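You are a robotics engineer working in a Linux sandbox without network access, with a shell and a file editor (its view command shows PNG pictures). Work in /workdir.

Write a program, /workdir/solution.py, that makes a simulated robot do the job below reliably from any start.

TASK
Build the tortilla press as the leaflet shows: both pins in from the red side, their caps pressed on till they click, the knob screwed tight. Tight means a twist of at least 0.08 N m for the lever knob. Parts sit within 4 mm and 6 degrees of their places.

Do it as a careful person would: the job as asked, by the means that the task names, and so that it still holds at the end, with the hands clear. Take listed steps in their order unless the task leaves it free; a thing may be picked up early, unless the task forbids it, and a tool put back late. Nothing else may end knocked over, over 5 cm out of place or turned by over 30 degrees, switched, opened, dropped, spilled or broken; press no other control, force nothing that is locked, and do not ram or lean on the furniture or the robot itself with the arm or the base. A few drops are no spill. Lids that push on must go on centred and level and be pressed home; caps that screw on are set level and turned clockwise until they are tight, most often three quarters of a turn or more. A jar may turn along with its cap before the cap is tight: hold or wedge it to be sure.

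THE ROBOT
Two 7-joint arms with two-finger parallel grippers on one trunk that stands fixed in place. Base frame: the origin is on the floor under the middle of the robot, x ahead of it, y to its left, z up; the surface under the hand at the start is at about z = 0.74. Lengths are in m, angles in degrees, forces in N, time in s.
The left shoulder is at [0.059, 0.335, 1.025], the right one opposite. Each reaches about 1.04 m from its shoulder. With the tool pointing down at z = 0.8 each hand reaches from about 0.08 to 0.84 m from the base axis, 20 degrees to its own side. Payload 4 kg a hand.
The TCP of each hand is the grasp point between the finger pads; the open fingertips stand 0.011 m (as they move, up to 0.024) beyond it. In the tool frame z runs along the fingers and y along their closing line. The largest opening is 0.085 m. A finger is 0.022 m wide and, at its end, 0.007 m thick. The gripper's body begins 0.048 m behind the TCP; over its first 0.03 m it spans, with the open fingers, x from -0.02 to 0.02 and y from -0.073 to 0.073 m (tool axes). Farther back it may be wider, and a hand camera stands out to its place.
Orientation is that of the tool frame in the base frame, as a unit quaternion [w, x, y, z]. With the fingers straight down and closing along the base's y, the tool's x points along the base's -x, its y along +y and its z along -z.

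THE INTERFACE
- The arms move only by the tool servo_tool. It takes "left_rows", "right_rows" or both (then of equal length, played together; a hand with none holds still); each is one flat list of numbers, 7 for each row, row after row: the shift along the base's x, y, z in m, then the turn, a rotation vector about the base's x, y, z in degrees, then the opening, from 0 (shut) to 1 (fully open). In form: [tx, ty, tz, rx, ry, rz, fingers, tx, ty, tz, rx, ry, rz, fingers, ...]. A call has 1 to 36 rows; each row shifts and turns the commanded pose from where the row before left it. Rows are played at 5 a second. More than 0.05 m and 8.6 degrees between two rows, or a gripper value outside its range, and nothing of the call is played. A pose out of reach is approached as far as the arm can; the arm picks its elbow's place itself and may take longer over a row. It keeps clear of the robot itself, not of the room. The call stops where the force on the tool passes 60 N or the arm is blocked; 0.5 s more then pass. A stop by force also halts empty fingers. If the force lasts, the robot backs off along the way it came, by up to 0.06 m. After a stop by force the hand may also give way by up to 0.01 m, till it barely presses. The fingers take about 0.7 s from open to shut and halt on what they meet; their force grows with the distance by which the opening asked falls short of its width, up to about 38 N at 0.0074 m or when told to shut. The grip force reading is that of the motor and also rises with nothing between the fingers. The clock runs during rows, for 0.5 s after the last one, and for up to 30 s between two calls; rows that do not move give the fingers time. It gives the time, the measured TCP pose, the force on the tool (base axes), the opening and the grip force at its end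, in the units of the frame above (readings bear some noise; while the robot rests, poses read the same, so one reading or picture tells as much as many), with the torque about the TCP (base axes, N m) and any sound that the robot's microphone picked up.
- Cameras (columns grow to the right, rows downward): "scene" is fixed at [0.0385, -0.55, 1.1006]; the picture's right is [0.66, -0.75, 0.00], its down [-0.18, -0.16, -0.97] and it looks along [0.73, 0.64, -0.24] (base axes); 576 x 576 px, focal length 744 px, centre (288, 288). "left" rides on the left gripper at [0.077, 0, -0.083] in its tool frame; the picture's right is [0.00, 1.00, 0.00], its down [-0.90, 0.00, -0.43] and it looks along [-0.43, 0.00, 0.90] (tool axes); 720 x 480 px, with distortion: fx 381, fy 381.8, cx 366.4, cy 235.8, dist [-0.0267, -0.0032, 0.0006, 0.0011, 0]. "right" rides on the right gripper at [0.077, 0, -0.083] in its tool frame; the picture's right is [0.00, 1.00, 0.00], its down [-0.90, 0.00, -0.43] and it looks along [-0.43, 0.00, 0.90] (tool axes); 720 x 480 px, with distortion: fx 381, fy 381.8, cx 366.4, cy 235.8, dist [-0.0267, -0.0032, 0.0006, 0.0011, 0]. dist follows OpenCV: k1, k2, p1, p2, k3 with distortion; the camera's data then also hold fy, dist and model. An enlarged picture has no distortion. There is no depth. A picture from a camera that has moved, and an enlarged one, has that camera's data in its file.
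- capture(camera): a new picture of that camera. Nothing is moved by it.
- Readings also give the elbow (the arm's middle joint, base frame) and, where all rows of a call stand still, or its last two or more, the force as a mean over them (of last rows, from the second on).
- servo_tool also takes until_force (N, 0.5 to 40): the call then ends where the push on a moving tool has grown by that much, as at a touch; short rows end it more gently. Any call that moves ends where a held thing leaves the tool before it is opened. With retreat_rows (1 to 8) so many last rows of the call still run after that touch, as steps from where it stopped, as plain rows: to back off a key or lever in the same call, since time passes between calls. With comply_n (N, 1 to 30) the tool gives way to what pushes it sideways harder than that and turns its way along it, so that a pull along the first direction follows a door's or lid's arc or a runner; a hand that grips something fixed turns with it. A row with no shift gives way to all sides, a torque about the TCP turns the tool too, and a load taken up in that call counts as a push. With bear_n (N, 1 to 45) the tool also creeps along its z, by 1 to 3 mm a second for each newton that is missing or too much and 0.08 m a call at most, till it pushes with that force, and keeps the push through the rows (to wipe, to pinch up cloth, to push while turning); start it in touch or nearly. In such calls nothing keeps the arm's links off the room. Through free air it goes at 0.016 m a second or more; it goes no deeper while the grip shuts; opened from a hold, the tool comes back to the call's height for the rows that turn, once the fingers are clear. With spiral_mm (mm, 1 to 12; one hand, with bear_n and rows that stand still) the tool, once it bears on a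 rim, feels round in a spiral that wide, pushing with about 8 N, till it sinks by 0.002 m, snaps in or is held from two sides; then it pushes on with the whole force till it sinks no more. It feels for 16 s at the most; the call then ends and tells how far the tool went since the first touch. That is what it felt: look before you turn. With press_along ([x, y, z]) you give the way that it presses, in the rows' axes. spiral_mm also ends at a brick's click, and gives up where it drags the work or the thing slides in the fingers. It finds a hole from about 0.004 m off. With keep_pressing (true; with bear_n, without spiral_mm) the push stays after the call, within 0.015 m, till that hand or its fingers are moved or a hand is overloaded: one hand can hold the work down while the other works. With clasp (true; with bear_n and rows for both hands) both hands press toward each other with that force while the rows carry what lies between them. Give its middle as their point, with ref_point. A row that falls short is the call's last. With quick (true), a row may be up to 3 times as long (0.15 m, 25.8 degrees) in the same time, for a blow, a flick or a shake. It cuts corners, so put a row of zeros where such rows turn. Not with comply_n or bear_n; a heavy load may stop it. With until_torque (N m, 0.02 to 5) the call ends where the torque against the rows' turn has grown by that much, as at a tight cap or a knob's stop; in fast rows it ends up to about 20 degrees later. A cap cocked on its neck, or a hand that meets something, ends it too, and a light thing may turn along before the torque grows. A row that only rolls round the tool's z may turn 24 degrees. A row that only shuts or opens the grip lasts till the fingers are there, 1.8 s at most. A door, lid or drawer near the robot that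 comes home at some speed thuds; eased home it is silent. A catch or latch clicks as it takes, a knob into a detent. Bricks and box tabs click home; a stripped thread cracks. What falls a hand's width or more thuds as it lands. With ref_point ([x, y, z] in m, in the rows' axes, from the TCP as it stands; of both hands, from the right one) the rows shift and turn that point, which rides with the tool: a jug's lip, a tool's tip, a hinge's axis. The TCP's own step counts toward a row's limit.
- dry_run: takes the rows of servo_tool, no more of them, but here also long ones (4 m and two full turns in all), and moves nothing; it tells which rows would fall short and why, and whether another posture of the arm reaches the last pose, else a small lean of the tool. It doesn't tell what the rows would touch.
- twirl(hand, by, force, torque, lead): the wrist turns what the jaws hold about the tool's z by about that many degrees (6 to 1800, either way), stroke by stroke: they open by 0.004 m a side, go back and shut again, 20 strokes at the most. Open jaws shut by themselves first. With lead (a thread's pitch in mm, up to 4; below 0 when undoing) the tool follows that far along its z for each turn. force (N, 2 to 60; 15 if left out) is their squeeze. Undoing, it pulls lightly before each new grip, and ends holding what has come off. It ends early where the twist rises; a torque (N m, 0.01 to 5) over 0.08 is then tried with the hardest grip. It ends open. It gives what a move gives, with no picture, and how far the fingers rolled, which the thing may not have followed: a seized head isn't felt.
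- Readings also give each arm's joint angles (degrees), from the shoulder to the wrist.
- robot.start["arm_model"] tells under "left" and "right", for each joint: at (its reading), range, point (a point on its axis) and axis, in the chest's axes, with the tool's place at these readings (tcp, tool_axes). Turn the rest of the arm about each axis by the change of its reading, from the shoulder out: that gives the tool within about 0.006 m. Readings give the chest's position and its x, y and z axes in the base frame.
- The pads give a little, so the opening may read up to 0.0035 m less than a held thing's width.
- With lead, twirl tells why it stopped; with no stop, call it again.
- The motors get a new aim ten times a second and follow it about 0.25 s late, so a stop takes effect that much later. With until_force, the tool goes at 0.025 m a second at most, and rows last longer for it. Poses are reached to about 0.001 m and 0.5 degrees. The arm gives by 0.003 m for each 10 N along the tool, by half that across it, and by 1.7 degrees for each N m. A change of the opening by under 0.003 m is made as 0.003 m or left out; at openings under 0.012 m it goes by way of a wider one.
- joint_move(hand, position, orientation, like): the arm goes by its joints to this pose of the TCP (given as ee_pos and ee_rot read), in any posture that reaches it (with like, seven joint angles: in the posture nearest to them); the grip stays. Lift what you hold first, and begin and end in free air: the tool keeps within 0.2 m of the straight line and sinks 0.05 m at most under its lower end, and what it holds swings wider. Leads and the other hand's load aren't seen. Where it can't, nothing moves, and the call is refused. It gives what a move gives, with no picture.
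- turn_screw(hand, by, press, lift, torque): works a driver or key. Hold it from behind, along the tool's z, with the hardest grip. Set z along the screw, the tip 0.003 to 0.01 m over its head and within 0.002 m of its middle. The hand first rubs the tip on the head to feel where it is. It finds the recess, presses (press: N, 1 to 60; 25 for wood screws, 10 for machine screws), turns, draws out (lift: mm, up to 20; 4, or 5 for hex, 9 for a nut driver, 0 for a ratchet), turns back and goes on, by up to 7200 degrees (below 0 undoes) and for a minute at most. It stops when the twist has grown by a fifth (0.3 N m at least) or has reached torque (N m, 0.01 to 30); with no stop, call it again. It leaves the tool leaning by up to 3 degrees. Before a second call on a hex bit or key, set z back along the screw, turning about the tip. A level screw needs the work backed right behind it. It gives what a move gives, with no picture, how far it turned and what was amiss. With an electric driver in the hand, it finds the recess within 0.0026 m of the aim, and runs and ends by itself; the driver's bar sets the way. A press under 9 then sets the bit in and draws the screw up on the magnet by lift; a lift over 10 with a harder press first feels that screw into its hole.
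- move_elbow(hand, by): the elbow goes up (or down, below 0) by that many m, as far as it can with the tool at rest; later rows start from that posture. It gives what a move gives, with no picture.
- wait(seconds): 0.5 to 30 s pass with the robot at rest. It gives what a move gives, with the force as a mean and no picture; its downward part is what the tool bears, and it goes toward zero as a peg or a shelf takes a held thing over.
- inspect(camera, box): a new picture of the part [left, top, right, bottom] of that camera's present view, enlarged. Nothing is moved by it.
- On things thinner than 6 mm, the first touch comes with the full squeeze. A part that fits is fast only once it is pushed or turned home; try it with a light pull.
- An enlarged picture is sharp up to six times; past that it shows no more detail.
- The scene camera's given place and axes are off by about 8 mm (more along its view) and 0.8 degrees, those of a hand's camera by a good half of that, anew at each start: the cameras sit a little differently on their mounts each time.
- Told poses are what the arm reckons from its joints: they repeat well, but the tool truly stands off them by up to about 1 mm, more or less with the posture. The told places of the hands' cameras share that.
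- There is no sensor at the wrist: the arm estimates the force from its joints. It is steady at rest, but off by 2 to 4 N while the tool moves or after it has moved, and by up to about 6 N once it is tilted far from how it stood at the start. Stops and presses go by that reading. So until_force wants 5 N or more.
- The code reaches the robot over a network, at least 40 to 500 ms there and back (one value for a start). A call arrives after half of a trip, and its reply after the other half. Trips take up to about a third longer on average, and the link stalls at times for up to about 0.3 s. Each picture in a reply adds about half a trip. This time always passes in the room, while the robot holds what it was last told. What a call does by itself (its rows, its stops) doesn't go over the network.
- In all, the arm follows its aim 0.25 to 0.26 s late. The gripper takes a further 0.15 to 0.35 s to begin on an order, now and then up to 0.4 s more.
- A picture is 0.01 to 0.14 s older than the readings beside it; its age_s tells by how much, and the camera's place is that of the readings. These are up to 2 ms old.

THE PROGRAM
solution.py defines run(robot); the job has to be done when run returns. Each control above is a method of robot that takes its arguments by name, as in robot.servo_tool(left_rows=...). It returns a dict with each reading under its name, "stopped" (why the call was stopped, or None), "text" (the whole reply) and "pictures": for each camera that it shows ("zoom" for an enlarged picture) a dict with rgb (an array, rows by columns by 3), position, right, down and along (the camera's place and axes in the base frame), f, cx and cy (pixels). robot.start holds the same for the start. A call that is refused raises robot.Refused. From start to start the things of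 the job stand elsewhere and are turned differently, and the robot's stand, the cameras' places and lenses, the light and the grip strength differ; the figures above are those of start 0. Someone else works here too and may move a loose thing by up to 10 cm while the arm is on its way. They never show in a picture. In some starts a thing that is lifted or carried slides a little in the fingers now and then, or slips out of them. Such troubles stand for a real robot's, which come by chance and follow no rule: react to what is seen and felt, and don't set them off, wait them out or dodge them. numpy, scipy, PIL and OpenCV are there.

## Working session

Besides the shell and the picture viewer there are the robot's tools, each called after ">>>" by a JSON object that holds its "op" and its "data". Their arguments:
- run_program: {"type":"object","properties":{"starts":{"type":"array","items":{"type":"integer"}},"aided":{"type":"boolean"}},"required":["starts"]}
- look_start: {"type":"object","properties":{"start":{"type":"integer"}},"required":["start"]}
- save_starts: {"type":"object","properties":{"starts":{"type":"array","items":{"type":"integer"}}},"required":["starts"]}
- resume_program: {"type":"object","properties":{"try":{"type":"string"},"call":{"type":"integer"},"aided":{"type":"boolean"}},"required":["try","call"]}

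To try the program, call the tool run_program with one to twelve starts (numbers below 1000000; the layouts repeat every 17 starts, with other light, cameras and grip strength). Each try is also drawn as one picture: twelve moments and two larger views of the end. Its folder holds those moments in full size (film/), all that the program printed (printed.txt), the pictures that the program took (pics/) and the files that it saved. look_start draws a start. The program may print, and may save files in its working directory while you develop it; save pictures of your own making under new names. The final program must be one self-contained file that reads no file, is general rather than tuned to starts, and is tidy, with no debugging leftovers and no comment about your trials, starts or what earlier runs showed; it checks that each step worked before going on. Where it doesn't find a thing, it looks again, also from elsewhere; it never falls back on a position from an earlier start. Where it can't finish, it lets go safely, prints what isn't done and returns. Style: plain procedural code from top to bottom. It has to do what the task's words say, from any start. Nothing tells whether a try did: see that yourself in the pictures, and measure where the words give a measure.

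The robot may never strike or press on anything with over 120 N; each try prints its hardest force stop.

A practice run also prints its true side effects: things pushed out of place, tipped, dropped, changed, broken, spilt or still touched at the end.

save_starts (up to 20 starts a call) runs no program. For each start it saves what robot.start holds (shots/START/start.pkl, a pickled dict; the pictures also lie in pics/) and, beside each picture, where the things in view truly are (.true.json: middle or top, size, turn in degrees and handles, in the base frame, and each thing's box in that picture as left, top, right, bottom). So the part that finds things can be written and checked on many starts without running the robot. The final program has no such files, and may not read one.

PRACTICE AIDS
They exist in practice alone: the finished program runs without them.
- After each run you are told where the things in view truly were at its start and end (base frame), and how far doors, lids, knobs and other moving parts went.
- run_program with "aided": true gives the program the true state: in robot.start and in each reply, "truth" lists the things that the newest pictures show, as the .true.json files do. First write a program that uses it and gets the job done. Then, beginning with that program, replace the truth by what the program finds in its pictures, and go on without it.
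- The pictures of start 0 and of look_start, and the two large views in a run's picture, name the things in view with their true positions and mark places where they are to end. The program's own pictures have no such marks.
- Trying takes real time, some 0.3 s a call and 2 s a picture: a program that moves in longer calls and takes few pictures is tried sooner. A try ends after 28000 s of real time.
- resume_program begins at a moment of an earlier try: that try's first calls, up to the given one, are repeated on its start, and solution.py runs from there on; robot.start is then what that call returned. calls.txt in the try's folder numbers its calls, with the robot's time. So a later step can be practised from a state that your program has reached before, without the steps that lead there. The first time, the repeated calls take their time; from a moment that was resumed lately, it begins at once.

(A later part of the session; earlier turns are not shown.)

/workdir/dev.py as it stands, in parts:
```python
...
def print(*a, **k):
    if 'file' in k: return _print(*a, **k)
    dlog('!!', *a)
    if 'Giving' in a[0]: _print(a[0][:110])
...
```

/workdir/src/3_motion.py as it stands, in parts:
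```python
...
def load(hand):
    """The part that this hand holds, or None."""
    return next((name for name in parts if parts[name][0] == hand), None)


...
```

```bash
cd /workdir && cat src/6_steps.py
```

```text
# ---------------------------------------------------------------- taking and putting down

def feel(robot, hand, goal, limit=7):
    """Go gently to a pose until something is in the way; how far it still is."""
    left = norm(difference(tool(hand), goal)[:3])
    for _ in range(4):
        before, stopped = left, go(robot, hand, goal, stride=5, until_force=limit)['stopped']
        left = norm(difference(tool(hand), goal)[:3])
        if not stopped or before - left < 1.5:
            break
    return left


def take(robot, name, move):
    """Grip a part, looking at it on the way down and again before the fingers close."""
    hand, grip, size = move['hand'], move['start'], move['size']
    for _ in range(2):
        openings[hand] = size + SLACK
        arrive(robot, hand, drawn_back(where(name) @ grip, 50))
        if not still_there([look(robot, hand, corners_of(name, margin=25))], name):
            raise Moved(f'the {name} is not where it was')
        go(robot, hand, drawn_back(where(name) @ grip, 38))
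        blocked = feel(robot, hand, where(name) @ grip) > 3
        if not still_there([look(robot, hand)], name) or blocked or miss(hand, where(name) @ grip) > 5:
            continue
        if miss(hand, where(name) @ grip) > 1.5:
            go(robot, hand, where(name) @ grip)
        open_to(robot, hand, 0)
        if -2.5 < width(hand) - size < 1.4:
            put(name, tool(hand) @ inv(move['end']), hand)
            return
        open_to(robot, hand, size + SLACK)
    raise Trouble(f'the {name} cannot be gripped that way')


def let_go(robot, name, parent):
    hand = parts[name][0]
    put(name, where(name), parent)
    open_to(robot, hand, width(hand) + SLACK)
    go(robot, hand, drawn_back(tool(hand), 45), stride=15)


def set_aside(robot, name, pose):
    """Set a held part down on a flat top, in this pose."""
    hand = parts[name][0]
    arrive(robot, hand, raised(pose @ inv(parts[name][1]), 30))
    measure_held([look(robot, hand)], name)
    go(robot, hand, raised(pose @ inv(parts[name][1]), 16), stride=10)
    feel(robot, hand, raised(pose @ inv(parts[name][1]), -1), limit=6)
    let_go(robot, name, None)


def free_hands(robot):
    """Put down what is held, in the press or on a flat top, and lift both hands clear."""
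    for hand in HANDS:
        name = load(hand)
        if not name:
            go(robot, hand, raised(tool(hand), 30), stride=15)
        elif engaged(name):
            let_go(robot, name, carrier_of(name))
        else:
            grip = [{'hand': hand, 'size': round(width(hand)), 'pose': inv(parts[name][1])}]
            options = [(cost + hold[0] + angle_between(hold[2], tool(hand)) / 30, hold[2] @ parts[name][1])
                       for cost, pose in stopovers(name) for hold in holds(name, pose, grip).values()]
            if options:
                set_aside(robot, name, min(options, key=lambda option: option[0])[1])
            else:
                feel(robot, hand, raised(tool(hand), BOARD - 8 - corners_of(name)[:, 2].min()), limit=6)
                let_go(robot, name, None)


# ---------------------------------------------------------------- lining a part up with the press

# From which sides the other hand watches, the best first.
WATCH = {'short post': (60, 40, 80), 'tall post': (60, 40, 80), 'plate': (55, 35, 75), 'lever': (45, 25, 65),
         'pin': (60, 75, 45), 'cap': (80, 70, 90), 'knob': (50, 30, 70)}


def goal_for(name, out=0.0):
    """The tool pose that has a held part this far out of its place; the plate keeps off the short posts."""
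    aside = shift(*where('base')[:3, 1] * (-5 if name == 'plate' and out > 5 else 0))
    return aside @ way_out(name, out) @ place_of(name) @ inv(parts[name][1])


def how_far_out(name):
    return where('base')[:3, :3] @ WAYS[kind(name)][0] @ (where(name) - place_of(name))[:3, 3]


def engaged(name):
    """Whether a part is already in the press, in line with its place."""
    out, place = how_far_out(name), place_of(name)
    aside = norm((way_out(name, -out) @ where(name) - place)[:3, 3])
    if name in ('plate', 'lever'):
        return -3 < out < WAYS[name][1] - 4 and aside < 15 and angle_between(where(name), place) < 5
    return -4 < out < WAYS[kind(name)][1] - 3 and aside < 5 and where(name)[:3, 2] @ place[:3, 2] > 0.98


def region(name):
    """The stretch of the press where a part goes in."""
    return np.vstack([corners_of(name, place_of(name), 22), corners_of(name, margin=8)])


def watch(robot, name, observer, skip=0):
    """Send the free hand to where it sees a part go in."""
    keep_clear = [goal_for(name, out) for out in (WAYS[kind(name)][2], 0)] if parts[name][0] in HANDS else []
    poses = list(viewpoints(observer, region(name).mean(axis=0), WATCH[kind(name)], keep_clear))
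    if not poses:
        raise Trouble(f'there is no place from which to watch the {name}')
    openings[observer] = 85
    if miss(observer, poses[skip % len(poses)]) > 12:
        travel(robot, observer, poses[skip % len(poses)])


def measure(robot, name, whole=False):
    """Measure a held part against the press, with both cameras and from another side if need be."""
    hand = parts[name][0]
    observer = other_hand(hand)
    for attempt in range(4):
        if attempt:
            watch(robot, name, observer, attempt)
        if (whole or attempt) and not track([look(robot, observer)], 'base', far=attempt > 0):
            continue
        shots = [look(robot, eye, region(name)) for eye in (hand, observer)]
        if track(shots[1:], 'base') and measure_held(shots, name):
            fit(shots, {**with_riders('base', [3, 3, 1.2, 0.15, 0.15, 1]), name: held_leeway(name)})
            return
    raise Trouble(f'the {name} is not seen against the press')


def line_up(robot, name, attempt):
    """Bring a held part just before its place, measuring it at two halts on the way."""
    hand, (_, mouth, halt) = parts[name][0], WAYS[kind(name)]
    if miss(hand, goal_for(name, halt)) > 4:
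        arrive(robot, hand, goal_for(name, halt))
    watch(robot, name, other_hand(hand), attempt // 2)
    measure(robot, name, whole=True)
    for _ in range(3):
        if gap(bodies([(goal_for(name), hand_shape(round(width(hand))))]), standing()) < -2.5:
            raise Trouble(f'the {name} has slid too far in the fingers')
        route = [goal_for(name, out) for out in (halt - 4, mouth + 10)]
        check(play(robot, {hand: steps_along(hand, route, stride=10)}, rest=1))
        measure(robot, name)
        if miss(hand, goal_for(name, mouth + 10)) < 3:
            break
    # After a miss the aim is shifted a little, to one side and then to the other.
    aside = where('base')[:3, :3] @ np.cross(WAYS[kind(name)][0], (0, 1, 0)) * (0, 0, 0.8, -0.8, 1.5, -1.5)[attempt]
    put(name, shift(*aside) @ where(name), hand)
    go(robot, hand, goal_for(name, mouth + 3.5))


# ---------------------------------------------------------------- putting a part in

def set_down(robot, name):
    """Lower a post, the plate or the lever into its place; whether it went in."""
    hand = parts[name][0]
    stages = {'plate': (8, 4, 1, -1), 'lever': (1, -1)}.get(name, (-1,))
    if all(feel(robot, hand, goal_for(name, out)) < 3 for out in stages if out < how_far_out(name) + 2):
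        return True
    measure(robot, name)
    return engaged(name)


def push_pin(robot, name):
    """Push a pin through in stages, watching that it gains on the press; whether it got there."""
    hand = parts[name][0]
    for out in (62, 47, 23, 1):
        for _ in range(2):
            if how_far_out(name) > out + 2.5:
                feel(robot, hand, goal_for(name, out), limit=9)
                track([look(robot, other_hand(hand), region(name))], 'base')
        if how_far_out(name) > out + 2.5:
            return False
    return True


def press_cap(robot, name):
    """Back the pin's head with the other hand's fingertips and press the cap on; whether it clicked."""
    hand = parts[name][0]
    backer, axis = other_hand(hand), where('base')[:3, 0]
    backing = place_of(name.replace('cap', 'pin')) @ inv(ALONG_X) @ shift(-14) @ aim(68) @ shift(-9, 0, -24)
    openings[backer] = 0
    arrive(robot, backer, shift(*-14 * axis) @ backing)
    feel(robot, backer, shift(*-axis) @ backing)
    lines, unloaded = {side: tool(side) for side in HANDS}, force(hand)
    ordered = {side: np.zeros(6) for side in HANDS}
    for _ in range(45):
        # The arms give under the load, so each step also leads both hands back to their lines.
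        steps = {side: difference(tool(side), lines[side]) for side in HANDS}
        steps[hand][:3] -= axis * (axis @ steps[hand][:3] + 2)
        reply = play(robot, {side: [steps[side]] for side in HANDS})
        ordered = {side: ordered[side] + steps[side] for side in HANDS}
        clicked = 'snap' in reply['text'] or 'click' in reply['text']
        if clicked or reply['stopped'] or axis @ (force(hand) - unloaded) > 42 or how_far_out(name) < -6:
            break
    if not reply['stopped']:
        strain = {side: ordered[side] - difference(lines[side], tool(side)) for side in HANDS}
        play(robot, {side: [-strain[side] / 6] * 6 for side in HANDS})
    go(robot, backer, shift(*-25 * axis) @ tool(backer))
    return clicked


def screw_knob(robot, name):
    """Set the knob on the stud and turn it until the twist rises twice running; whether it stands on the stud."""
    hand = parts[name][0]
    if feel(robot, hand, goal_for(name), limit=6) > 9.5:
        return False
    over, size, rises = goal_for(name, 3), width(hand), 0
    put(name, where(name), 'lever')
    for _ in range(12):
        reply = heed(robot.twirl(hand=hand, by=360, force=20, torque=0.15, lead=1))
        rises = rises + 1 if 'twist' in (reply['stopped'] or '') else 0
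        openings[hand] = size + SLACK
        go(robot, hand, over)
        if rises > 1 and reply['fingers rolled'] < 60:
            move_to(name, place_of(name))
            return True
        if reply['stopped'] and not rises:
            break
    raise Trouble('the knob does not get tight')


def put_in(robot, name):
    """Put a held part into its place, let it go and measure how it sits."""
    hand = parts[name][0]
    insert = {'pin': push_pin, 'cap': press_cap, 'knob': screw_knob}.get(kind(name), set_down)
    for attempt in range(6):
        if attempt or not engaged(name):
            line_up(robot, name, attempt)
        else:
            watch(robot, name, other_hand(hand))
        if insert(robot, name):
            break
        check(go(robot, hand, goal_for(name, WAYS[kind(name)][2]), stride=8))
    else:
        raise Trouble(f'the {name} does not go in')
    fastened.add(name)
    if load(hand):
        let_go(robot, name, carrier_of(name))
    else:
        go(robot, hand, raised(tool(hand), 45), stride=15)
    for attempt in range(3):
        if attempt or kind(name) == 'cap':
            watch(robot, name, other_hand(hand), attempt)
        shots = [look(robot, eye, region(name)) for eye in (hand, other_hand(hand))]
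        if track(shots, 'base') and still_there(shots, name, place_of(name)):
            return
    raise Moved(f'the {name} is not seen on the press')


def is_done(name, tolerance):
    """Whether a part is in its place: a cap or the knob made fast, a hole in line with those of the posts."""
    if name in ('plate', 'lever'):
        hole = apply(inv(PLACES[name]) @ PLACES['pin 1' if name == 'plate' else 'pin 2'], (0, 0, 30))
        if abs(where('base')[:3, 1] @ (apply(where(name), hole) - apply(place_of(name), hole))) > tolerance:
            return False
    return apart(name, where(name), place_of(name)) < 2.5 + tolerance and (name in fastened or kind(name) not in ('cap', 'knob'))


def mount(robot, name):
    """Bring a part into its place and see that it sits there, starting afresh after any trouble."""
    failed, lost = [], False
    for attempt in range(12):
        try:
            if lost:
                free_hands(robot)
                find_again(robot, name)
                lost = False
            else:
                move_to(name, squared(name, where(name)))
                move = plan(name, failed)
                try:
                    take(robot, name, move)
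                except Trouble as trouble:
                    failed += [] if isinstance(trouble, Moved) else [where(name) @ move['start']]
                    raise
                if move['stopover'] is not None or not engaged(name):
                    check(go(robot, move['hand'], raised(tool(move['hand']), 24), stride=8))
                if move['stopover'] is None:
                    put_in(robot, name)
                else:
                    set_aside(robot, name, move['stopover'])
                    lost = not still_there([look(robot, move['hand'])], name)
        except Trouble as trouble:
            print(f'Starting afresh, as {trouble}.')
            lost = True
        if not lost and is_done(name, 1 + 0.1 * attempt):
            put(name, where(name), carrier_of(name))
            return
    raise Trouble(f'the {name} could not be mounted')


ORDER = ('short post 1', 'short post 2', 'tall post 1', 'tall post 2', 'plate', 'pin 1', 'cap 1',
         'lever', 'pin 2', 'cap 2', 'knob')


def run(robot):
    to_do = list(ORDER)
    try:
        wake(robot)
        survey(robot)
        for name in ORDER:
            mount(robot, name)
            to_do.remove(name)
    except (Trouble, robot.Refused) as trouble:
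        print(f'Giving up, as {trouble}. Not done: {", ".join(to_do)}.')
    for _ in range(3):
        try:
            free_hands(robot)
            for hand in HANDS:
                park(robot, hand)
            return
        except (Trouble, robot.Refused) as trouble:
            print(f'The hands are not clear yet, as {trouble}.')
```

```bash
cd /workdir && cat dev.py drops.py ev.sh devlib.py t_h.py build.sh ed.py && sh ev.sh 020 | cut -c1-220 | head -120
```

```text
# ======== development wrapper
import pickle as _pk, time as _tm
_logf = open('dev.txt', 'w')
def dlog(*a): print(*a, file=_logf, flush=True)
class Rec:
    def __init__(s, robot):
        s.r = robot; s.start = robot.start; s.Refused = robot.Refused; s.f = open('log.pkl', 'wb'); s.n = 0
        s.dump('start', {}, robot.start)
    def dump(s, m, kw, rep):
        r = dict(rep); r['pictures'] = {k: {**p, 'rgb': cv2.imencode('.jpg', p['rgb'], [1, 97, cv2.IMWRITE_JPEG_SAMPLING_FACTOR, cv2.IMWRITE_JPEG_SAMPLING_FACTOR_444])[1]} for k, p in rep.get('pictures', {}).items()}
        _pk.dump((m, kw, r, dict(parts), dict(mounts), dict(openings), s.n, dict(cameras)), s.f); s.f.flush()
    def __getattr__(s, m):
        def call(**kw):
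            hand = next((h for h in HANDS if load(h) and h + '_rows' in kw), None)
            if m == 'servo_tool' and hand and s.left_to_go is not None and len(kw) == 1:
                rows = np.reshape(kw[hand + '_rows'], (-1, 7)); gone = np.cumsum(norm(rows[:, :3], axis=1)) * 1000
                if gone[-1] < s.left_to_go: s.left_to_go -= gone[-1]
                else:
                    k = int(np.argmax(gone >= s.left_to_go)); s.left_to_go = None
                    rows[k:, 6] = (width(hand) + 8) / 85; rows = np.vstack([rows[:k + 3], [[0] * 6 + [rows[-1, 6]]] * 2])[:36]
                    dlog('  INJECTED DROP'); s.r.servo_tool(**{hand + '_rows': rows.ravel().tolist()})
                    kw = {hand + '_rows': [0.0] * 7}
            try: rep = getattr(s.r, m)(**kw)
            except s.Refused as e: dlog('  REFUSED', m, str(e)[:200]); raise
            s.n += 1; s.dump(m, kw, rep)
            ex = [l for l in rep['text'].split('\n') if not l.startswith(('left_', 'right_', 'clock', 'chest', 'left joints', 'right joints'))]
            if m in ('servo_tool', 'twirl', 'joint_move'):
                hs = [h for h in HANDS if h + '_rows' in kw or kw.get('hand') == h]
                dlog(f'  [{s.n}] {rep["clock"]:.0f}s', *[f'{h[0]} {np.round(np.array(rep[h+"_ee_pos"])*1000,1).tolist()} F{rep[h+"_contact_force"]} w{rep[h+"_grip_width"]*1000:.1f}' + (f' q{np.round(rep[h+"_joint angles"]).astype(int).tolist()}' if m == 'joint_move' or len(kw.get(h + '_rows', ())) > 70 else '') for h in hs], *[e[:150] for e in ex if not e.startswith(('truth','true'))])
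            else: dlog(f'  [{s.n}] {m} {kw.get("camera","")}')
            return rep
        return call
def pp(T): return np.round(T[:3,3],1).tolist()+np.round(turn_of(T),1).tolist()
def _wrap(fn, show):
    f = globals()[fn]
    def g(*a, **k):
        r = f(*a, **k); show(r, *a, **k); return r
    globals()[fn] = g
def _rel(n):
    p, T = parts[n]
    if p in HANDS: return 'inhand', pp(_seat.get(n, np.eye(4)) @ T)
    if p in ('base', 'lever'): return 'off', pp(inv(PLACES[n]) @ T)
    return 'at', pp(where(n))
_seat = {}
def _plan(r, n, failed):
    _seat[n] = r['end']
    dlog('    plan', n, r['hand'], r['size'], 'pick', pp(where(n) @ r['start'])[:3], 'z', np.round((where(n) @ r['start'])[:3, 2], 2), 'to', 'PLACE' if r['stopover'] is None else pp(r['stopover']),
         'z', np.round(((place_of(n) if r['stopover'] is None else r['stopover']) @ r['end'])[:3, 2], 2))
_wrap('plan', _plan)
_wrap('settle', lambda r, shots, n, *a, **k: dlog('    settle', n, round(r, 2), *_rel(n)))
_wrap('feel', lambda r, *a, **k: dlog('    feel left', round(r, 1)))
_wrap('hunt', lambda r, shots, n, p, reach: dlog('    hunt', n, reach, r, 'cpu', round(_tm.process_time())))
_wrap('is_done', lambda r, n, t: dlog('    is_done', n, r))
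_wrap('measure', lambda r, robot, n, **k: dlog('    joint', n, *_rel(n), 'base', pp(where('base'))))
_print = print
def print(*a, **k):
    if 'file' in k: return _print(*a, **k)
    dlog('!!', *a)
    if 'Giving' in a[0]: _print(a[0][:110])
_mount = mount
def mount(robot, name):
    dlog('== mount', name, 'after call', robot.n)
    robot.left_to_go = None
    if name in globals().get('DROPS', ()) and robot.dice.random() < DROPS[name]:
        robot.left_to_go = 10 + robot.dice.random() * (norm(middle_of(name) - apply(place_of(name), centre_of(name))) + 100)
    _mount(robot, name)
_run = run
def run(robot):
    robot = Rec(robot)
    robot.dice = np.random.default_rng(int(abs(robot.start['left_ee_pos'][0]) * 1e4 + robot.start['pictures']['left']['rgb'].sum() % 9973))
    robot.left_to_go = None
    try:
        if 'RESUME' in globals(): resumed(robot)
        else: _run(robot)
    except Exception:
        import traceback; dlog(traceback.format_exc()); _print(traceback.format_exc()[-90:])
    dlog('== end', robot.n, 'cpu', round(_tm.process_time()))
def restore(robot, d, n):
    L = []
    with open(f'/workdir/runs/{d}/log.pkl', 'rb') as f:
        while True:
            try: L.append(_pk.load(f))
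            except EOFError: break
    e = [e for e in L if e[6] == n + 1][0]
    parts.update(e[3]); mounts.update(e[4]); openings.update([e for e in L if e[6] == n][0][5]); cameras.update(e[7]); robot.n = n
    for x in L:
        if x[6] <= n: readings.update({k: v for k, v in x[2].items() if k != 'pictures'})
    heed(robot.wait(seconds=0.5))
DROPS = {n: 0.3 for n in ORDER}
for d in runs/$1_*; do echo "--- $d"; grep -n "^!!\|INJECT\|held thing\|thud\|Traceback\|REFUSED\|== end\|hunt\|fingers rolled.*stopped" $d/dev.txt | cut -c1-${2:-170} | head -${3:-30}; done
import pickle,glob,time,json,sys
for _f in sorted(glob.glob('/workdir/src/[0-9]_*.py')): exec(compile(open(_f).read(),_f,'exec'))
from mont import mont
_prepare=prepare
def prepare(pic,hand):
    s=_prepare(pic,hand); s['rgb']=undist(pic); return s
def undist(p):
    if p.get('dist') is None: return p['rgb']
    K=np.array([[p['f'],0,p['cx']-.5],[0,p['fy'],p['cy']-.5],[0,0,1]]); return cv2.undistort(p['rgb'],K,np.array(p['dist'],float))
def rlog(run):
    d=glob.glob(f'/workdir/runs/{run}*')[0]; out=[]
    with open(d+'/log.pkl','rb') as f:
        while True:
            try: out.append(pickle.load(f))
            except EOFError: break
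    R={}
    for e in out:
        R.update({k:v for k,v in e[2].items() if k.startswith(('left_','right_','clock'))}); e[2].update(R)
    return out
def dec(p): return {**p,'rgb':cv2.imdecode(p['rgb'],1)}
def shot_of(e,cam=None):
    m,kw,r=e[:3]; readings.update({k:v for k,v in r.items() if k!='pictures'}); cam=cam or kw['camera']
    return prepare(dec(r['pictures']['zoom' if m=='inspect' else cam]),cam)
def state(e):
    parts.clear(); parts.update(e[3]); mounts.update(e[4]); openings.update(e[5]); cameras.update(e[7]); readings.update({k:v for k,v in e[2].items() if k!='pictures'})
def init_cams(L):
    for hand in HANDS:
        s=shot_of(L[0],hand); mounts[hand]=np.eye(4)
        cameras[hand]={'hand':hand,'lens':s['lens'],'size':s['size'],'jitter':np.eye(4),'told':inv(tool(hand))@s['told']}
def draw(s,names=None,hands=False):
    im=s['rgb']; im=np.clip(255*(im/np.percentile(im,99.5))**.8,0,255).astype(np.uint8)
    sol=screens(s,{n:where(n) for n in parts})
    for n in names or parts:
        P,D,sp,c=samples(s,n,where(n),sol)
        for u in project(s,P)[0]:
            if abs(u).max()<3000: cv2.circle(im,(int(round(u[0])),int(round(u[1]))),1,(0,0,255),-1)
    if hands:
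        for h,(T,f) in s['hands'].items():
            for c in f['corners']:
                u,z=project(s,apply(T,c))
                if z.min()>10: cv2.polylines(im,[cv2.convexHull(u.astype(np.int32))],True,(0,255,0),1)
    return im
def pp(T): return np.round(T[:3,3],1).tolist()+np.round(turn_of(T),1).tolist()
def nominal(x=710,y=70,a=0):
    parts.clear(); B=shift(x,y,774)@turn(z=a); put('base',B); put('holder',B@shift(-30,-250,-26))
    for n,T in SEATS.items(): parts[n]=('holder',T)
    put('plate',B@shift(15,240,-26)); put('lever',B@shift(-120,211.7,-26)); put('knob',B@shift(-130,-115,-26))
def crop(s,point,half=40,z=6,names=None):
    u=project(s,np.array(point,float))[0].astype(int); o=np.maximum(u-half,0)
    im=s['rgb'][o[1]:o[1]+2*half,o[0]:o[0]+2*half]
    if min(im.shape[:2])<5: return np.zeros((2*half*z,2*half*z,3),np.uint8)
    im=np.clip(255*(im/max(np.percentile(im,99.5),1))**.8,0,255).astype(np.uint8)
    im=cv2.resize(im,None,fx=z,fy=z,interpolation=cv2.INTER_CUBIC); sol=screens(s,{n:where(n) for n in parts})
    for n in names or parts:
        for q in (project(s,samples(s,n,where(n),sol)[0])[0]-o+.5)*z:
            if abs(q).max()<5000: cv2.circle(im,(int(q[0]),int(q[1])),2,(0,0,255),-1)
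    return im
from devlib import *
L=rlog('020_start16'); by={e[6]:e for e in L}; name='cap 2'
shots=[]
for n in (512,516,523):
    state(by[n]); shots.append(shot_of(by[n]))
state(by[524])
put(name,shift(598,82,758)@turn(y=90))
print(settle(shots,name,[where(name)],LOOSE),pp(where(name)),[round(agreement([s],[name]),2) for s in shots],[round(s['grain'],3) for s in shots])
mont([crop(s,(607,82,758),names=[name]) for s in shots],'pics/m0.png',cols=3,w=480,gain=False)
cd /workdir; cat src/[0-9]_*.py > solution.py; for f in "$@"; do cat $f >> solution.py; done; python -m py_compile solution.py
def sub(f,*pairs):
    f='/workdir/'+f; s=open(f).read()
    for a,b in pairs:
        assert a in s,(f,a)
        s=s.replace(a,b)
    open(f,'w').write(s)
def cut(f,a,b,new):
    f='/workdir/'+f; s=open(f).read(); i=s.index(a); j=s.index(b,i) if b else len(s); open(f,'w').write(s[:i]+new+s[j:])
--- runs/020_start1
405:  [245] 482s l [590.1, 236.3, 900.7] F[0.2, 2.5, 0.1] w0.0 q[-36, 58, -68, 82, 31, 63, 63] stopped in row 7 (left hand): the held thing left the tool; the commanded p
406:!! Starting afresh, as the lever slipped out of the left hand.
429:    hunt lever 0 True cpu 41
654:  [414] 1032s l [713.3, 201.4, 881.0] F[-0.2, 2.5, -0.2] w45.2 fingers rolled: 322.0 strokes: 5 stopped: the twist at the wrist rose to the torque asked for
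656:  [416] 1046s l [712.7, 199.4, 881.7] F[-0.5, 0.9, 0.1] w45.6 fingers rolled: 3.0 strokes: 2 stopped: the twist at the wrist rose to the torque asked for
672:== end 428 cpu 55
--- runs/020_start16
405:  [245] 365s l [603.5, 233.4, 871.6] F[-0.6, -0.2, -0.5] w0.0 q[-34, 62, -68, 80, 35, 63, 64] stopped in row 4 (left hand): the held thing left the tool; the commande
406:!! Starting afresh, as the lever slipped out of the left hand.
429:    hunt lever 0 True cpu 42
461:  [289] 454s l [603.5, 232.4, 897.0] F[-0.5, -1.5, -0.2] w0.0 q[-33, 60, -67, 76, 31, 67, 66] stopped in row 5 (left hand): the held thing left the tool; the commande
462:!! Starting afresh, as the lever slipped out of the left hand.
487:    hunt lever 0 True cpu 49
712:  REFUSED joint_move it found no way there; nothing moved
776:!! Starting afresh, as the cap 2 is not seen against the press.
808:    hunt cap 2 0 False cpu 92
812:    hunt cap 2 120 False cpu 127
834:    hunt cap 2 0 False cpu 138
838:    hunt cap 2 120 False cpu 170
861:    hunt cap 2 0 False cpu 182
865:    hunt cap 2 120 False cpu 212
886:    hunt cap 2 0 False cpu 222
890:    hunt cap 2 120 False cpu 252
891:!! Starting afresh, as the cap 2 is not found again.
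915:    hunt cap 2 0 False cpu 261
919:    hunt cap 2 120 False cpu 286
941:    hunt cap 2 0 False cpu 293
945:    hunt cap 2 120 False cpu 316
968:    hunt cap 2 0 False cpu 324
972:    hunt cap 2 120 False cpu 345
992:    hunt cap 2 0 False cpu 351
996:    hunt cap 2 120 False cpu 372
997:!! Starting afresh, as the cap 2 is not found again.
1021:    hunt cap 2 0 False cpu 379
1025:    hunt cap 2 120 False cpu 401
1047:    hunt cap 2 0 False cpu 407
1051:    hunt cap 2 120 False cpu 430
--- runs/020_start3
255:  [146] 217s l [723.5, 308.3, 877.2] F[0.9, -0.7, 0.5] w0.0 q[-19, 67, -55, 43, 37, 83, 76] stopped in row 3 (left hand): the held thing left the tool; the commanded 
256:!! Starting afresh, as the plate slipped out of the left hand.
279:    hunt plate 0 True cpu 35
710:  [445] 860s l [710.8, 192.1, 882.1] F[-0.9, 0.3, 0.6] w45.5 fingers rolled: 323.0 strokes: 5 stopped: the twist at the wrist rose to the torque asked for
712:  [447] 873s l [710.8, 192.3, 882.7] F[1.5, -0.7, 0.3] w45.5 fingers rolled: 2.0 strokes: 2 stopped: the twist at the wrist rose to the torque asked for
728:== end 459 cpu 58
--- runs/020_start4
601:  [373] 784s l [714.1, 199.3, 880.8] F[0.6, -0.1, -0.7] w45.6 fingers rolled: 322.0 strokes: 5 stopped: the twist at the wrist rose to the torque asked for
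603:  [375] 797s l [711.9, 199.5, 880.5] F[1.1, -0.3, 0.7] w45.6 fingers rolled: 2.0 strokes: 2 stopped: the twist at the wrist rose to the torque asked for
619:== end 387 cpu 46
--- runs/020_start7
608:  [377] 834s l [711.9, 199.4, 881.4] F[-0.9, -1.2, -0.4] w45.2 fingers rolled: 322.0 strokes: 5 stopped: the twist at the wrist rose to the torque asked for
610:  [379] 848s l [712.5, 199.6, 880.0] F[-2.1, -1.5, -0.4] w46.1 fingers rolled: 2.0 strokes: 2 stopped: the twist at the wrist rose to the torque asked for
626:== end 391 cpu 47
--- runs/020_start9
57:  REFUSED joint_move it found no way there; nothing moved
192:  [109] 191s r [719.8, -208.8, 882.7] F[0.9, -0.1, -0.6] w0.0 q[16, 42, 5, 82, 4, 31, -15] stopped in row 3 (right hand): the held thing left the tool; the commanded 
193:!! Starting afresh, as the tall post 2 slipped out of the right hand.
217:    hunt tall post 2 0 False cpu 33
220:    hunt tall post 2 120 False cpu 85
241:    hunt tall post 2 0 False cpu 100
245:    hunt tall post 2 120 False cpu 156
266:    hunt tall post 2 0 False cpu 168
270:    hunt tall post 2 120 False cpu 222
291:    hunt tall post 2 0 False cpu 237
295:    hunt tall post 2 120 False cpu 286
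296:!! Starting afresh, as the tall post 2 is not found again.
320:    hunt tall post 2 0 False cpu 298
324:    hunt tall post 2 120 False cpu 349
345:    hunt tall post 2 0 False cpu 362
348:    hunt tall post 2 120 False cpu 411
369:    hunt tall post 2 0 False cpu 423
373:    hunt tall post 2 120 False cpu 475
394:    hunt tall post 2 0 False cpu 489
398:    hunt tall post 2 120 False cpu 565
399:!! Starting afresh, as the tall post 2 is not found again.
423:    hunt tall post 2 0 False cpu 585
425:    hunt tall post 2 120 False cpu 661
445:    hunt tall post 2 0 False cpu 678
448:    hunt tall post 2 120 False cpu 751
470:    hunt tall post 2 0 False cpu 768
474:    hunt tall post 2 120 False cpu 842
495:    hunt tall post 2 0 False cpu 862
499:    hunt tall post 2 120 False cpu 930
500:!! Starting afresh, as the tall post 2 is not found again.
```

```bash
cd /workdir && sed -n 690,780p runs/020_start16/dev.txt | cut -c1-230
```

```text
  [436] 671s l [641.8, -35.7, 835.4] F[-7.1, -0.2, -0.6] w0.0 r [753.0, -38.2, 856.1] F[8.4, 1.1, -2.5] w19.5
  [437] 672s l [642.0, -35.7, 835.3] F[-10.0, -0.4, 0.5] w0.0 r [753.0, -38.3, 856.4] F[11.8, 0.4, -2.8] w19.5
  [438] 673s l [642.3, -35.7, 835.5] F[-14.7, 0.6, 0.4] w0.0 r [753.2, -38.0, 855.6] F[14.4, 0.4, -2.5] w19.5
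  [439] 673s l [641.9, -35.8, 835.5] F[-17.3, 0.3, 2.0] w0.0 r [752.7, -38.4, 856.1] F[18.9, 1.2, -2.3] w19.5
  [440] 674s l [642.1, -35.9, 835.3] F[-19.2, -0.5, 2.2] w0.0 r [752.4, -37.0, 856.5] F[21.8, 0.4, -1.7] w19.5
  [441] 675s l [641.9, -35.5, 835.6] F[-20.4, -0.2, 2.0] w0.0 r [752.5, -37.8, 855.9] F[23.7, 0.8, -1.0] w19.5
  [442] 676s l [642.0, -35.2, 835.4] F[-24.3, 0.8, 2.3] w0.0 r [751.6, -38.5, 855.6] F[25.3, 0.3, -1.9] w19.5 heard: snap
  [443] 678s l [641.4, -35.4, 835.9] F[-1.0, -0.8, -1.6] w0.0 r [751.6, -39.3, 855.6] F[3.3, 2.0, -1.0] w19.5
  [444] 678s l [617.7, -34.4, 836.0] F[0.5, -1.1, -1.2] w0.0
  [445] 680s r [751.4, -37.7, 855.6] F[3.1, 1.4, -0.4] w31.6
  [446] 681s r [751.0, -37.4, 900.0] F[0.6, 0.6, -1.9] w31.9
  [447] 686s r [419.8, -499.7, 999.9] F[1.5, 0.8, -1.5] w31.9 q[-23, 0, 17, 124, -33, 36, 63]
  [448] 687s l [617.6, -34.9, 974.7] F[-0.1, -1.4, -2.2] w85.3
  [449] 694s l [720.0, 140.9, 975.0] F[-1.2, -1.4, 0.3] w85.3 q[-36, 82, -79, 65, 3, 52, 86]
  [450] 695s l [720.5, 140.7, 904.8] F[-0.9, -0.1, 0.6] w85.3
  [451] inspect right
  [452] inspect left
    settle base 0.82 at [715.9, 61.5, 774.1, -0.0, -0.1, -1.5]
    settle cap 2 0.72 off [-0.7, -1.1, -2.0, 5.8, 0.1, -0.1]
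    is_done cap 2 False
    plan cap 2 right 20 pick [753.4, -35.3, 855.0] z [ 0.31 -0.24 -0.92] to PLACE z [ 0.34 -0.01 -0.94]
  [453] 697s r [419.8, -499.7, 999.9] F[1.7, 1.1, -1.2] w31.9
  REFUSED joint_move it found no way there; nothing moved
  [454] 702s r [744.1, -39.5, 1000.0] F[1.4, 1.2, -1.7] w31.9 q[32, 68, 21, 3, 1, 99, -31] right hand out of reach, approached as far as the arm can: row 15 (row 15: joint 4 at its end (1 is at the shoulder); short by 0.016 m and 
  [455] 703s r [753.7, -24.6, 902.6] F[0.8, 1.3, -2.3] w31.9
  [456] inspect right
    settle base 0.69 at [716.8, 60.7, 774.1, -0.0, -0.0, -1.7]
    settle cap 2 0.86 off [-0.7, -1.6, -3.5, 1.8, -0.0, 0.0]
  [457] 704s r [752.3, -26.5, 893.1] F[-0.5, 2.4, -1.4] w31.9
  [458] 707s r [752.7, -36.0, 855.0] F[1.2, 2.5, -0.6] w31.9
    feel left 0.5
  [459] capture right
    settle base 0.87 at [716.4, 60.2, 774.1, -0.0, -0.0, -1.6]
    settle cap 2 0.91 off [-0.6, -0.7, -3.9, 1.3, -0.1, 0.0]
  [460] 708s r [752.7, -36.1, 854.5] F[1.4, 2.4, -1.0] w19.5
  [461] 710s l [720.2, 140.4, 965.3] F[-1.0, 0.9, 0.3] w0.0
  [462] 718s l [630.2, -35.7, 965.1] F[0.1, -0.7, -2.1] w0.0 q[42, 42, -14, 104, -66, -57, 38]
  [463] 720s l [629.2, -35.0, 834.4] F[2.2, -1.7, -2.2] w0.0
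  [464] 721s l [642.1, -35.5, 834.6] F[-3.2, -0.8, -1.9] w0.0
    feel left 0.9
  [465] 722s l [641.6, -35.6, 834.5] F[-3.1, -1.3, -1.2] w0.0 r [752.2, -35.9, 855.1] F[4.0, 1.3, -1.8] w19.5
  [466] 722s l [641.3, -35.9, 834.4] F[-4.4, -1.3, -1.2] w0.0 r [751.7, -36.4, 855.2] F[7.1, 2.6, -1.6] w19.5
  [467] 723s l [640.7, -36.4, 834.8] F[-6.9, -1.1, -0.4] w0.0 r [751.3, -36.7, 855.4] F[11.2, 2.2, -2.5] w19.5
  [468] 724s l [640.6, -36.4, 834.6] F[-8.2, -0.6, -0.1] w0.0 r [751.0, -36.8, 855.5] F[13.8, 2.4, -2.5] w19.5
  [469] 725s l [640.6, -36.7, 834.8] F[-12.0, -0.1, -0.7] w0.0 r [750.9, -36.8, 855.6] F[18.0, 1.4, -2.0] w19.5
  [470] 726s l [640.4, -36.4, 834.8] F[-15.0, -0.2, -0.2] w0.0 r [750.7, -36.9, 855.5] F[20.8, 1.0, -1.2] w19.5
  [471] 726s l [640.2, -36.3, 834.5] F[-16.8, -0.6, 1.3] w0.0 r [750.4, -36.8, 855.6] F[23.0, 0.8, -1.2] w19.5
  [472] 727s l [640.2, -36.2, 834.4] F[-20.6, 0.3, 2.2] w0.0 r [750.2, -37.0, 856.0] F[26.3, 0.9, -0.8] w19.5
  [473] 728s l [640.4, -36.1, 833.7] F[-24.6, 0.7, 2.8] w0.0 r [750.6, -36.7, 856.4] F[27.8, -0.2, -0.5] w19.5
  [474] 729s l [640.2, -36.0, 833.7] F[-27.5, 1.2, 2.9] w0.0 r [750.4, -36.7, 856.5] F[31.3, -0.2, -0.2] w19.5
  [475] 730s l [640.1, -36.2, 833.5] F[-30.0, 0.7, 2.5] w0.0 r [750.1, -36.8, 856.6] F[34.7, -0.7, 1.5] w19.5
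  [476] 731s l [640.1, -36.2, 833.7] F[-32.7, 0.1, 0.0] w0.0 r [749.8, -36.5, 856.7] F[37.4, -0.5, 2.6] w19.5
  [477] 731s l [640.7, -36.2, 833.8] F[-34.5, -0.1, 0.1] w0.0 r [750.0, -36.0, 856.3] F[37.6, -1.8, 3.9] w19.2
  [478] 732s l [642.1, -35.4, 834.0] F[-34.8, 1.1, 1.3] w0.0 r [751.1, -35.2, 855.3] F[38.1, -2.0, 2.9] w19.2
  [479] 733s l [642.0, -35.0, 835.0] F[-35.5, 0.7, 0.6] w0.0 r [750.8, -34.1, 854.7] F[37.8, -2.7, 2.7] w19.2
  [480] 734s l [642.2, -34.6, 835.0] F[-33.6, 1.2, 1.0] w0.0 r [751.0, -34.2, 854.4] F[37.0, -1.7, 2.3] w19.2
  [481] 734s l [642.4, -35.3, 834.6] F[-35.0, 2.0, 2.3] w0.0 r [751.0, -34.8, 854.2] F[37.9, -1.5, 1.8] w19.2
  [482] 735s l [642.5, -35.6, 835.0] F[-34.7, 1.8, 1.8] w0.0 r [751.2, -34.8, 854.0] F[37.1, -2.0, 1.0] w19.2
  [483] 736s l [641.8, -35.6, 835.7] F[-1.4, -1.1, -1.9] w0.0 r [751.7, -35.7, 854.4] F[1.8, 1.2, -0.4] w19.2 stops so far: 1 stopped in row 1 (right hand): the arm was blocked (hand on something outside); the commanded pose is no
  [484] 737s l [617.5, -34.4, 835.4] F[-0.5, 0.1, -2.8] w0.0 stops so far: 1
  [485] 739s r [783.6, -39.3, 855.1] F[1.0, 1.9, -2.3] w19.2 heard: pop stops so far: 1
  [486] 740s l [616.9, -34.7, 973.3] F[1.0, -2.2, -1.3] w85.3 stops so far: 1
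  [487] 748s l [735.5, 141.5, 974.0] F[-1.4, 0.0, -0.4] w85.3 q[-34, 83, -79, 60, 4, 54, 86] stops so far: 1
  [488] 749s l [735.6, 142.0, 903.2] F[-0.8, 0.7, 0.5] w85.3 stops so far: 1
  [489] capture left
    settle base 0.37 at [717.1, 60.6, 774.1, -0.0, -0.0, -2.7]
    settle base 0.61 at [719.4, 59.3, 774.0, -0.0, 0.0, -1.2]
  [490] 753s l [705.4, 133.5, 904.0] F[-0.3, -0.9, 0.7] w85.3 stops so far: 1
  [491] capture left
    settle base 0.64 at [717.2, 59.2, 774.0, 0.0, -0.0, -0.6]
  [492] inspect right
  [493] inspect left
    settle base 0.0 at [717.5, 59.1, 774.0, 0.0, -0.0, -0.3]
    settle base 0.0 at [720.4, 59.0, 774.0, -0.0, 0.0, -1.0]
  [494] 757s l [737.5, 141.2, 903.3] F[-1.8, 0.1, 0.2] w85.3 stops so far: 1
  [495] capture left
    settle base 0.54 at [718.6, 59.3, 774.1, -0.0, -0.0, -0.9]
    settle base 0.61 at [718.8, 59.2, 774.1, -0.0, -0.0, -0.9]
    settle base 0.58 at [718.7, 59.1, 774.0, -0.0, -0.0, -0.9]
  [496] 768s l [706.5, 132.8, 903.5] F[-1.3, 1.4, -0.3] w85.3 stops so far: 1
  [497] capture left
    settle base 0.65 at [717.5, 59.3, 774.1, -0.0, -0.0, -0.6]
  [498] inspect right
  [499] inspect left
    settle base 0.0 at [718.2, 58.8, 774.0, -0.0, -0.0, -0.7]
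    settle base 0.0 at [718.6, 58.8, 774.0, -0.0, -0.0, -1.0]
!! Starting afresh, as the cap 2 is not seen against the press.
  [500] 771s l [706.2, 132.9, 933.4] F[-1.1, 0.5, -0.6] w85.3 stops so far: 1
  [501] 772s l [706.6, 133.1, 1000.4] F[-1.2, -0.6, -0.5] w85.3 stops so far: 1
  [502] 776s l [419.3, 500.0, 1000.2] F[0.4, -0.6, -1.5] w85.3 q[-52, 1, -12, 123, -33, 36, 64] stops so far: 1
  [503] 778s l [420.7, 500.0, 1000.2] F[0.0, -1.6, -2.3] w85.3 stops so far: 1
```

```bash
cd /workdir && sed -n 170,222p runs/020_start9/dev.txt | cut -c1-230; grep -h "settle base" runs/020_start[1347]/dev.txt | awk '{print $3}' | sort -n | uniq -c | awk '{printf "%s:%s ", $2,$1}'
```

```text
    feel left 1.3
  [98] 176s r [727.1, -28.3, 846.2] F[1.7, -1.4, -0.6] w43.7
  [99] 178s r [727.1, -28.5, 891.6] F[0.5, -0.4, 0.7] w43.7
  [100] inspect right
  [101] inspect left
    settle base 0.97 at [710.7, 70.4, 774.1, -0.0, -0.0, 0.0]
    settle tall post 1 0.98 off [0.0, -0.0, 0.4, -0.1, 0.0, 0.2]
    is_done tall post 1 True
== mount tall post 2 after call 101
    plan tall post 2 right 32 pick [720.3, -209.6, 842.5] z [ 0.42 -0.01 -0.91] to PLACE z [ 0.42 -0.   -0.91]
  [102] 182s r [719.8, -209.7, 892.5] F[0.6, -1.3, 0.0] w43.7
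  [103] inspect right
    settle holder 0.94 at [680.6, -179.7, 747.9, 0.0, -0.0, -0.1]
    settle tall post 2 0.97 at [725.6, -209.8, 769.9, -0.2, -0.2, 0.2]
  [104] 183s r [720.0, -209.7, 880.8] F[1.0, 0.1, 0.0] w43.7
  [105] 185s r [720.3, -209.8, 841.8] F[1.4, -0.7, 1.1] w43.7
    feel left 1.0
  [106] capture right
    settle holder 0.94 at [680.1, -179.8, 747.5, -0.0, 0.1, -0.1]
    settle tall post 2 0.97 at [725.7, -209.7, 769.5, -0.2, -0.2, -0.3]
  [107] 188s r [720.4, -209.9, 842.8] F[1.6, -0.5, 1.4] w31.9
  [108] 190s r [720.3, -210.3, 867.5] F[0.7, 0.2, 0.0] w31.9
  [109] 191s r [719.8, -208.8, 882.7] F[0.9, -0.1, -0.6] w0.0 q[16, 42, 5, 82, 4, 31, -15] stopped in row 3 (right hand): the held thing left the tool; the commanded pose is now the measured one
!! Starting afresh, as the tall post 2 slipped out of the right hand.
  [110] 192s l [657.6, 100.8, 899.4] F[-1.9, 1.0, -0.1] w85.2
  [111] 193s r [719.5, -208.9, 912.7] F[1.7, -0.8, -0.5] w0.0
  [112] 194s l [657.0, 101.5, 1000.5] F[1.1, 1.1, -0.2] w85.2
  [113] 199s l [420.0, 499.7, 1000.9] F[1.8, 3.8, -1.0] w85.2 q[-52, 1, -12, 123, -32, 36, 63]
  [114] 200s l [419.7, 500.0, 998.9] F[0.8, 3.2, -1.8] w85.2
  [115] 202s r [641.0, -208.9, 954.5] F[0.7, 0.7, 0.8] w85.2
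  [116] capture right
  [117] 203s r [641.1, -208.8, 954.4] F[0.9, 0.7, 1.0] w85.2
  [118] 210s r [668.3, -364.8, 954.8] F[0.3, 0.3, -1.5] w85.2 q[-56, 70, -68, 71, 0, 60, 88]
  [119] 211s r [667.7, -364.6, 886.9] F[1.3, 0.1, -0.3] w85.2
  [120] capture right
  [121] 213s r [667.4, -364.5, 1000.4] F[1.5, 0.9, -2.0] w85.2
  [122] 217s r [420.2, -500.1, 1000.5] F[1.3, 0.1, -0.8] w85.2 q[-52, 1, -12, 123, -32, 36, 63]
  [123] 218s r [420.3, -499.9, 999.1] F[0.4, -0.7, -0.6] w85.2
  [124] 219s l [419.7, 500.1, 999.1] F[-1.5, 0.6, -2.9] w85.2
  [125] 223s l [610.5, -72.3, 999.6] F[-0.8, 1.8, -0.6] w85.2 q[5, 37, -32, 110, 20, -25, 7]
  [126] 224s l [609.8, -71.8, 868.7] F[-1.4, 0.1, -0.6] w85.2
  [127] capture left
    settle base 0.92 at [710.3, 69.6, 773.7, 0.0, -0.0, 0.0]
    settle holder 0.77 at [681.0, -179.9, 747.4, -0.0, 0.1, -0.1]
    settle tall post 2 0.52 at [710.1, -142.0, 778.5, 88.3, -5.0, 4.4]
    settle tall post 2 0.46 at [707.8, -221.6, 795.7, -5.7, 139.7, 105.1]
    settle tall post 2 0.53 at [710.8, -144.9, 774.7, 82.0, -5.8, 4.1]
    hunt tall post 2 0 False cpu 33
    settle tall post 2 0.54 at [709.2, -222.0, 782.2, -6.7, 124.4, 123.6]
    settle tall post 2 0.4 at [579.5, -192.9, 788.0, 88.8, 39.0, 103.3]
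    hunt tall post 2 120 False cpu 85
  [128] 256s l [609.5, -70.8, 955.3] F[-0.3, 1.4, -0.6] w85.2
  [129] 260s l [595.9, 69.8, 955.1] F[1.0, 1.2, -0.3] w85.2 q[43, 28, 13, 96, 19, 32, -47]
0.74:1 0.78:3 0.79:1 0.81:3 0.82:3 0.83:6 0.84:8 0.85:9 0.86:7 0.87:18 0.88:21 0.89:9 0.9:21 0.91:18 0.92:31 0.93:29 0.94:28 0.95:24 0.96:25 0.97:16 0.98:7 
```

```bash
cd /workdir && for d in runs/01[7-9]_* runs/020_*; do echo -n "$d: "; grep -h "heard: snap" $d/dev.txt | sed -E 's/.* r \[[^]]*\] F\[([^,]*),.*/\1/' | tr '\n' ' '; python - "$d" <<'E'
import sys,pickle
g={'left':[],'right':[]}
with open(sys.argv[1]+'/log.pkl','rb') as f:
    while True:
        try: e=pickle.load(f)
        except Exception: break
        for h in g:
            if h+'_grip_force' in e[2]: g[h].append(e[2][h+'_grip_force'])
print(' grip',{h:max(v) for h,v in g.items()})
E
done
```

```text
runs/017_start2: 16.0 13.5  grip {'left': 42.2, 'right': 42.6}
runs/017_start3:  grip {'left': 34.0, 'right': 34.4}
runs/018_start2:  grip {'left': 42.2, 'right': 0.2}
runs/019_start0: 24.8  grip {'left': 38.4, 'right': 38.5}
runs/019_start1:  grip {'left': 0.2, 'right': 41.1}
runs/019_start2: 16.0 13.9  grip {'left': 42.4, 'right': 42.6}
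runs/019_start4: 25.9  grip {'left': 32.4, 'right': 32.4}
runs/019_start5: 17.9 18.3  grip {'left': 35.5, 'right': 35.4}
runs/019_start6: 19.4 16.0  grip {'left': 40.4, 'right': 40.5}
runs/019_start7: 17.1  grip {'left': 42.4, 'right': 42.4}
runs/019_start8: 21.8 33.3  grip {'left': 43.2, 'right': 43.7}
runs/020_start1: 21.1 14.9  grip {'left': 41.5, 'right': 41.6}
runs/020_start16: 19.4 25.3  grip {'left': 38.3, 'right': 38.6}
runs/020_start3: 19.3 13.1  grip {'left': 34.5, 'right': 34.5}
runs/020_start4: 23.4 19.8  grip {'left': 32.4, 'right': 32.6}
runs/020_start7: 19.0 16.0  grip {'left': 42.6, 'right': 42.6}
runs/020_start9:  grip {'left': 0.3, 'right': 42.2}
```

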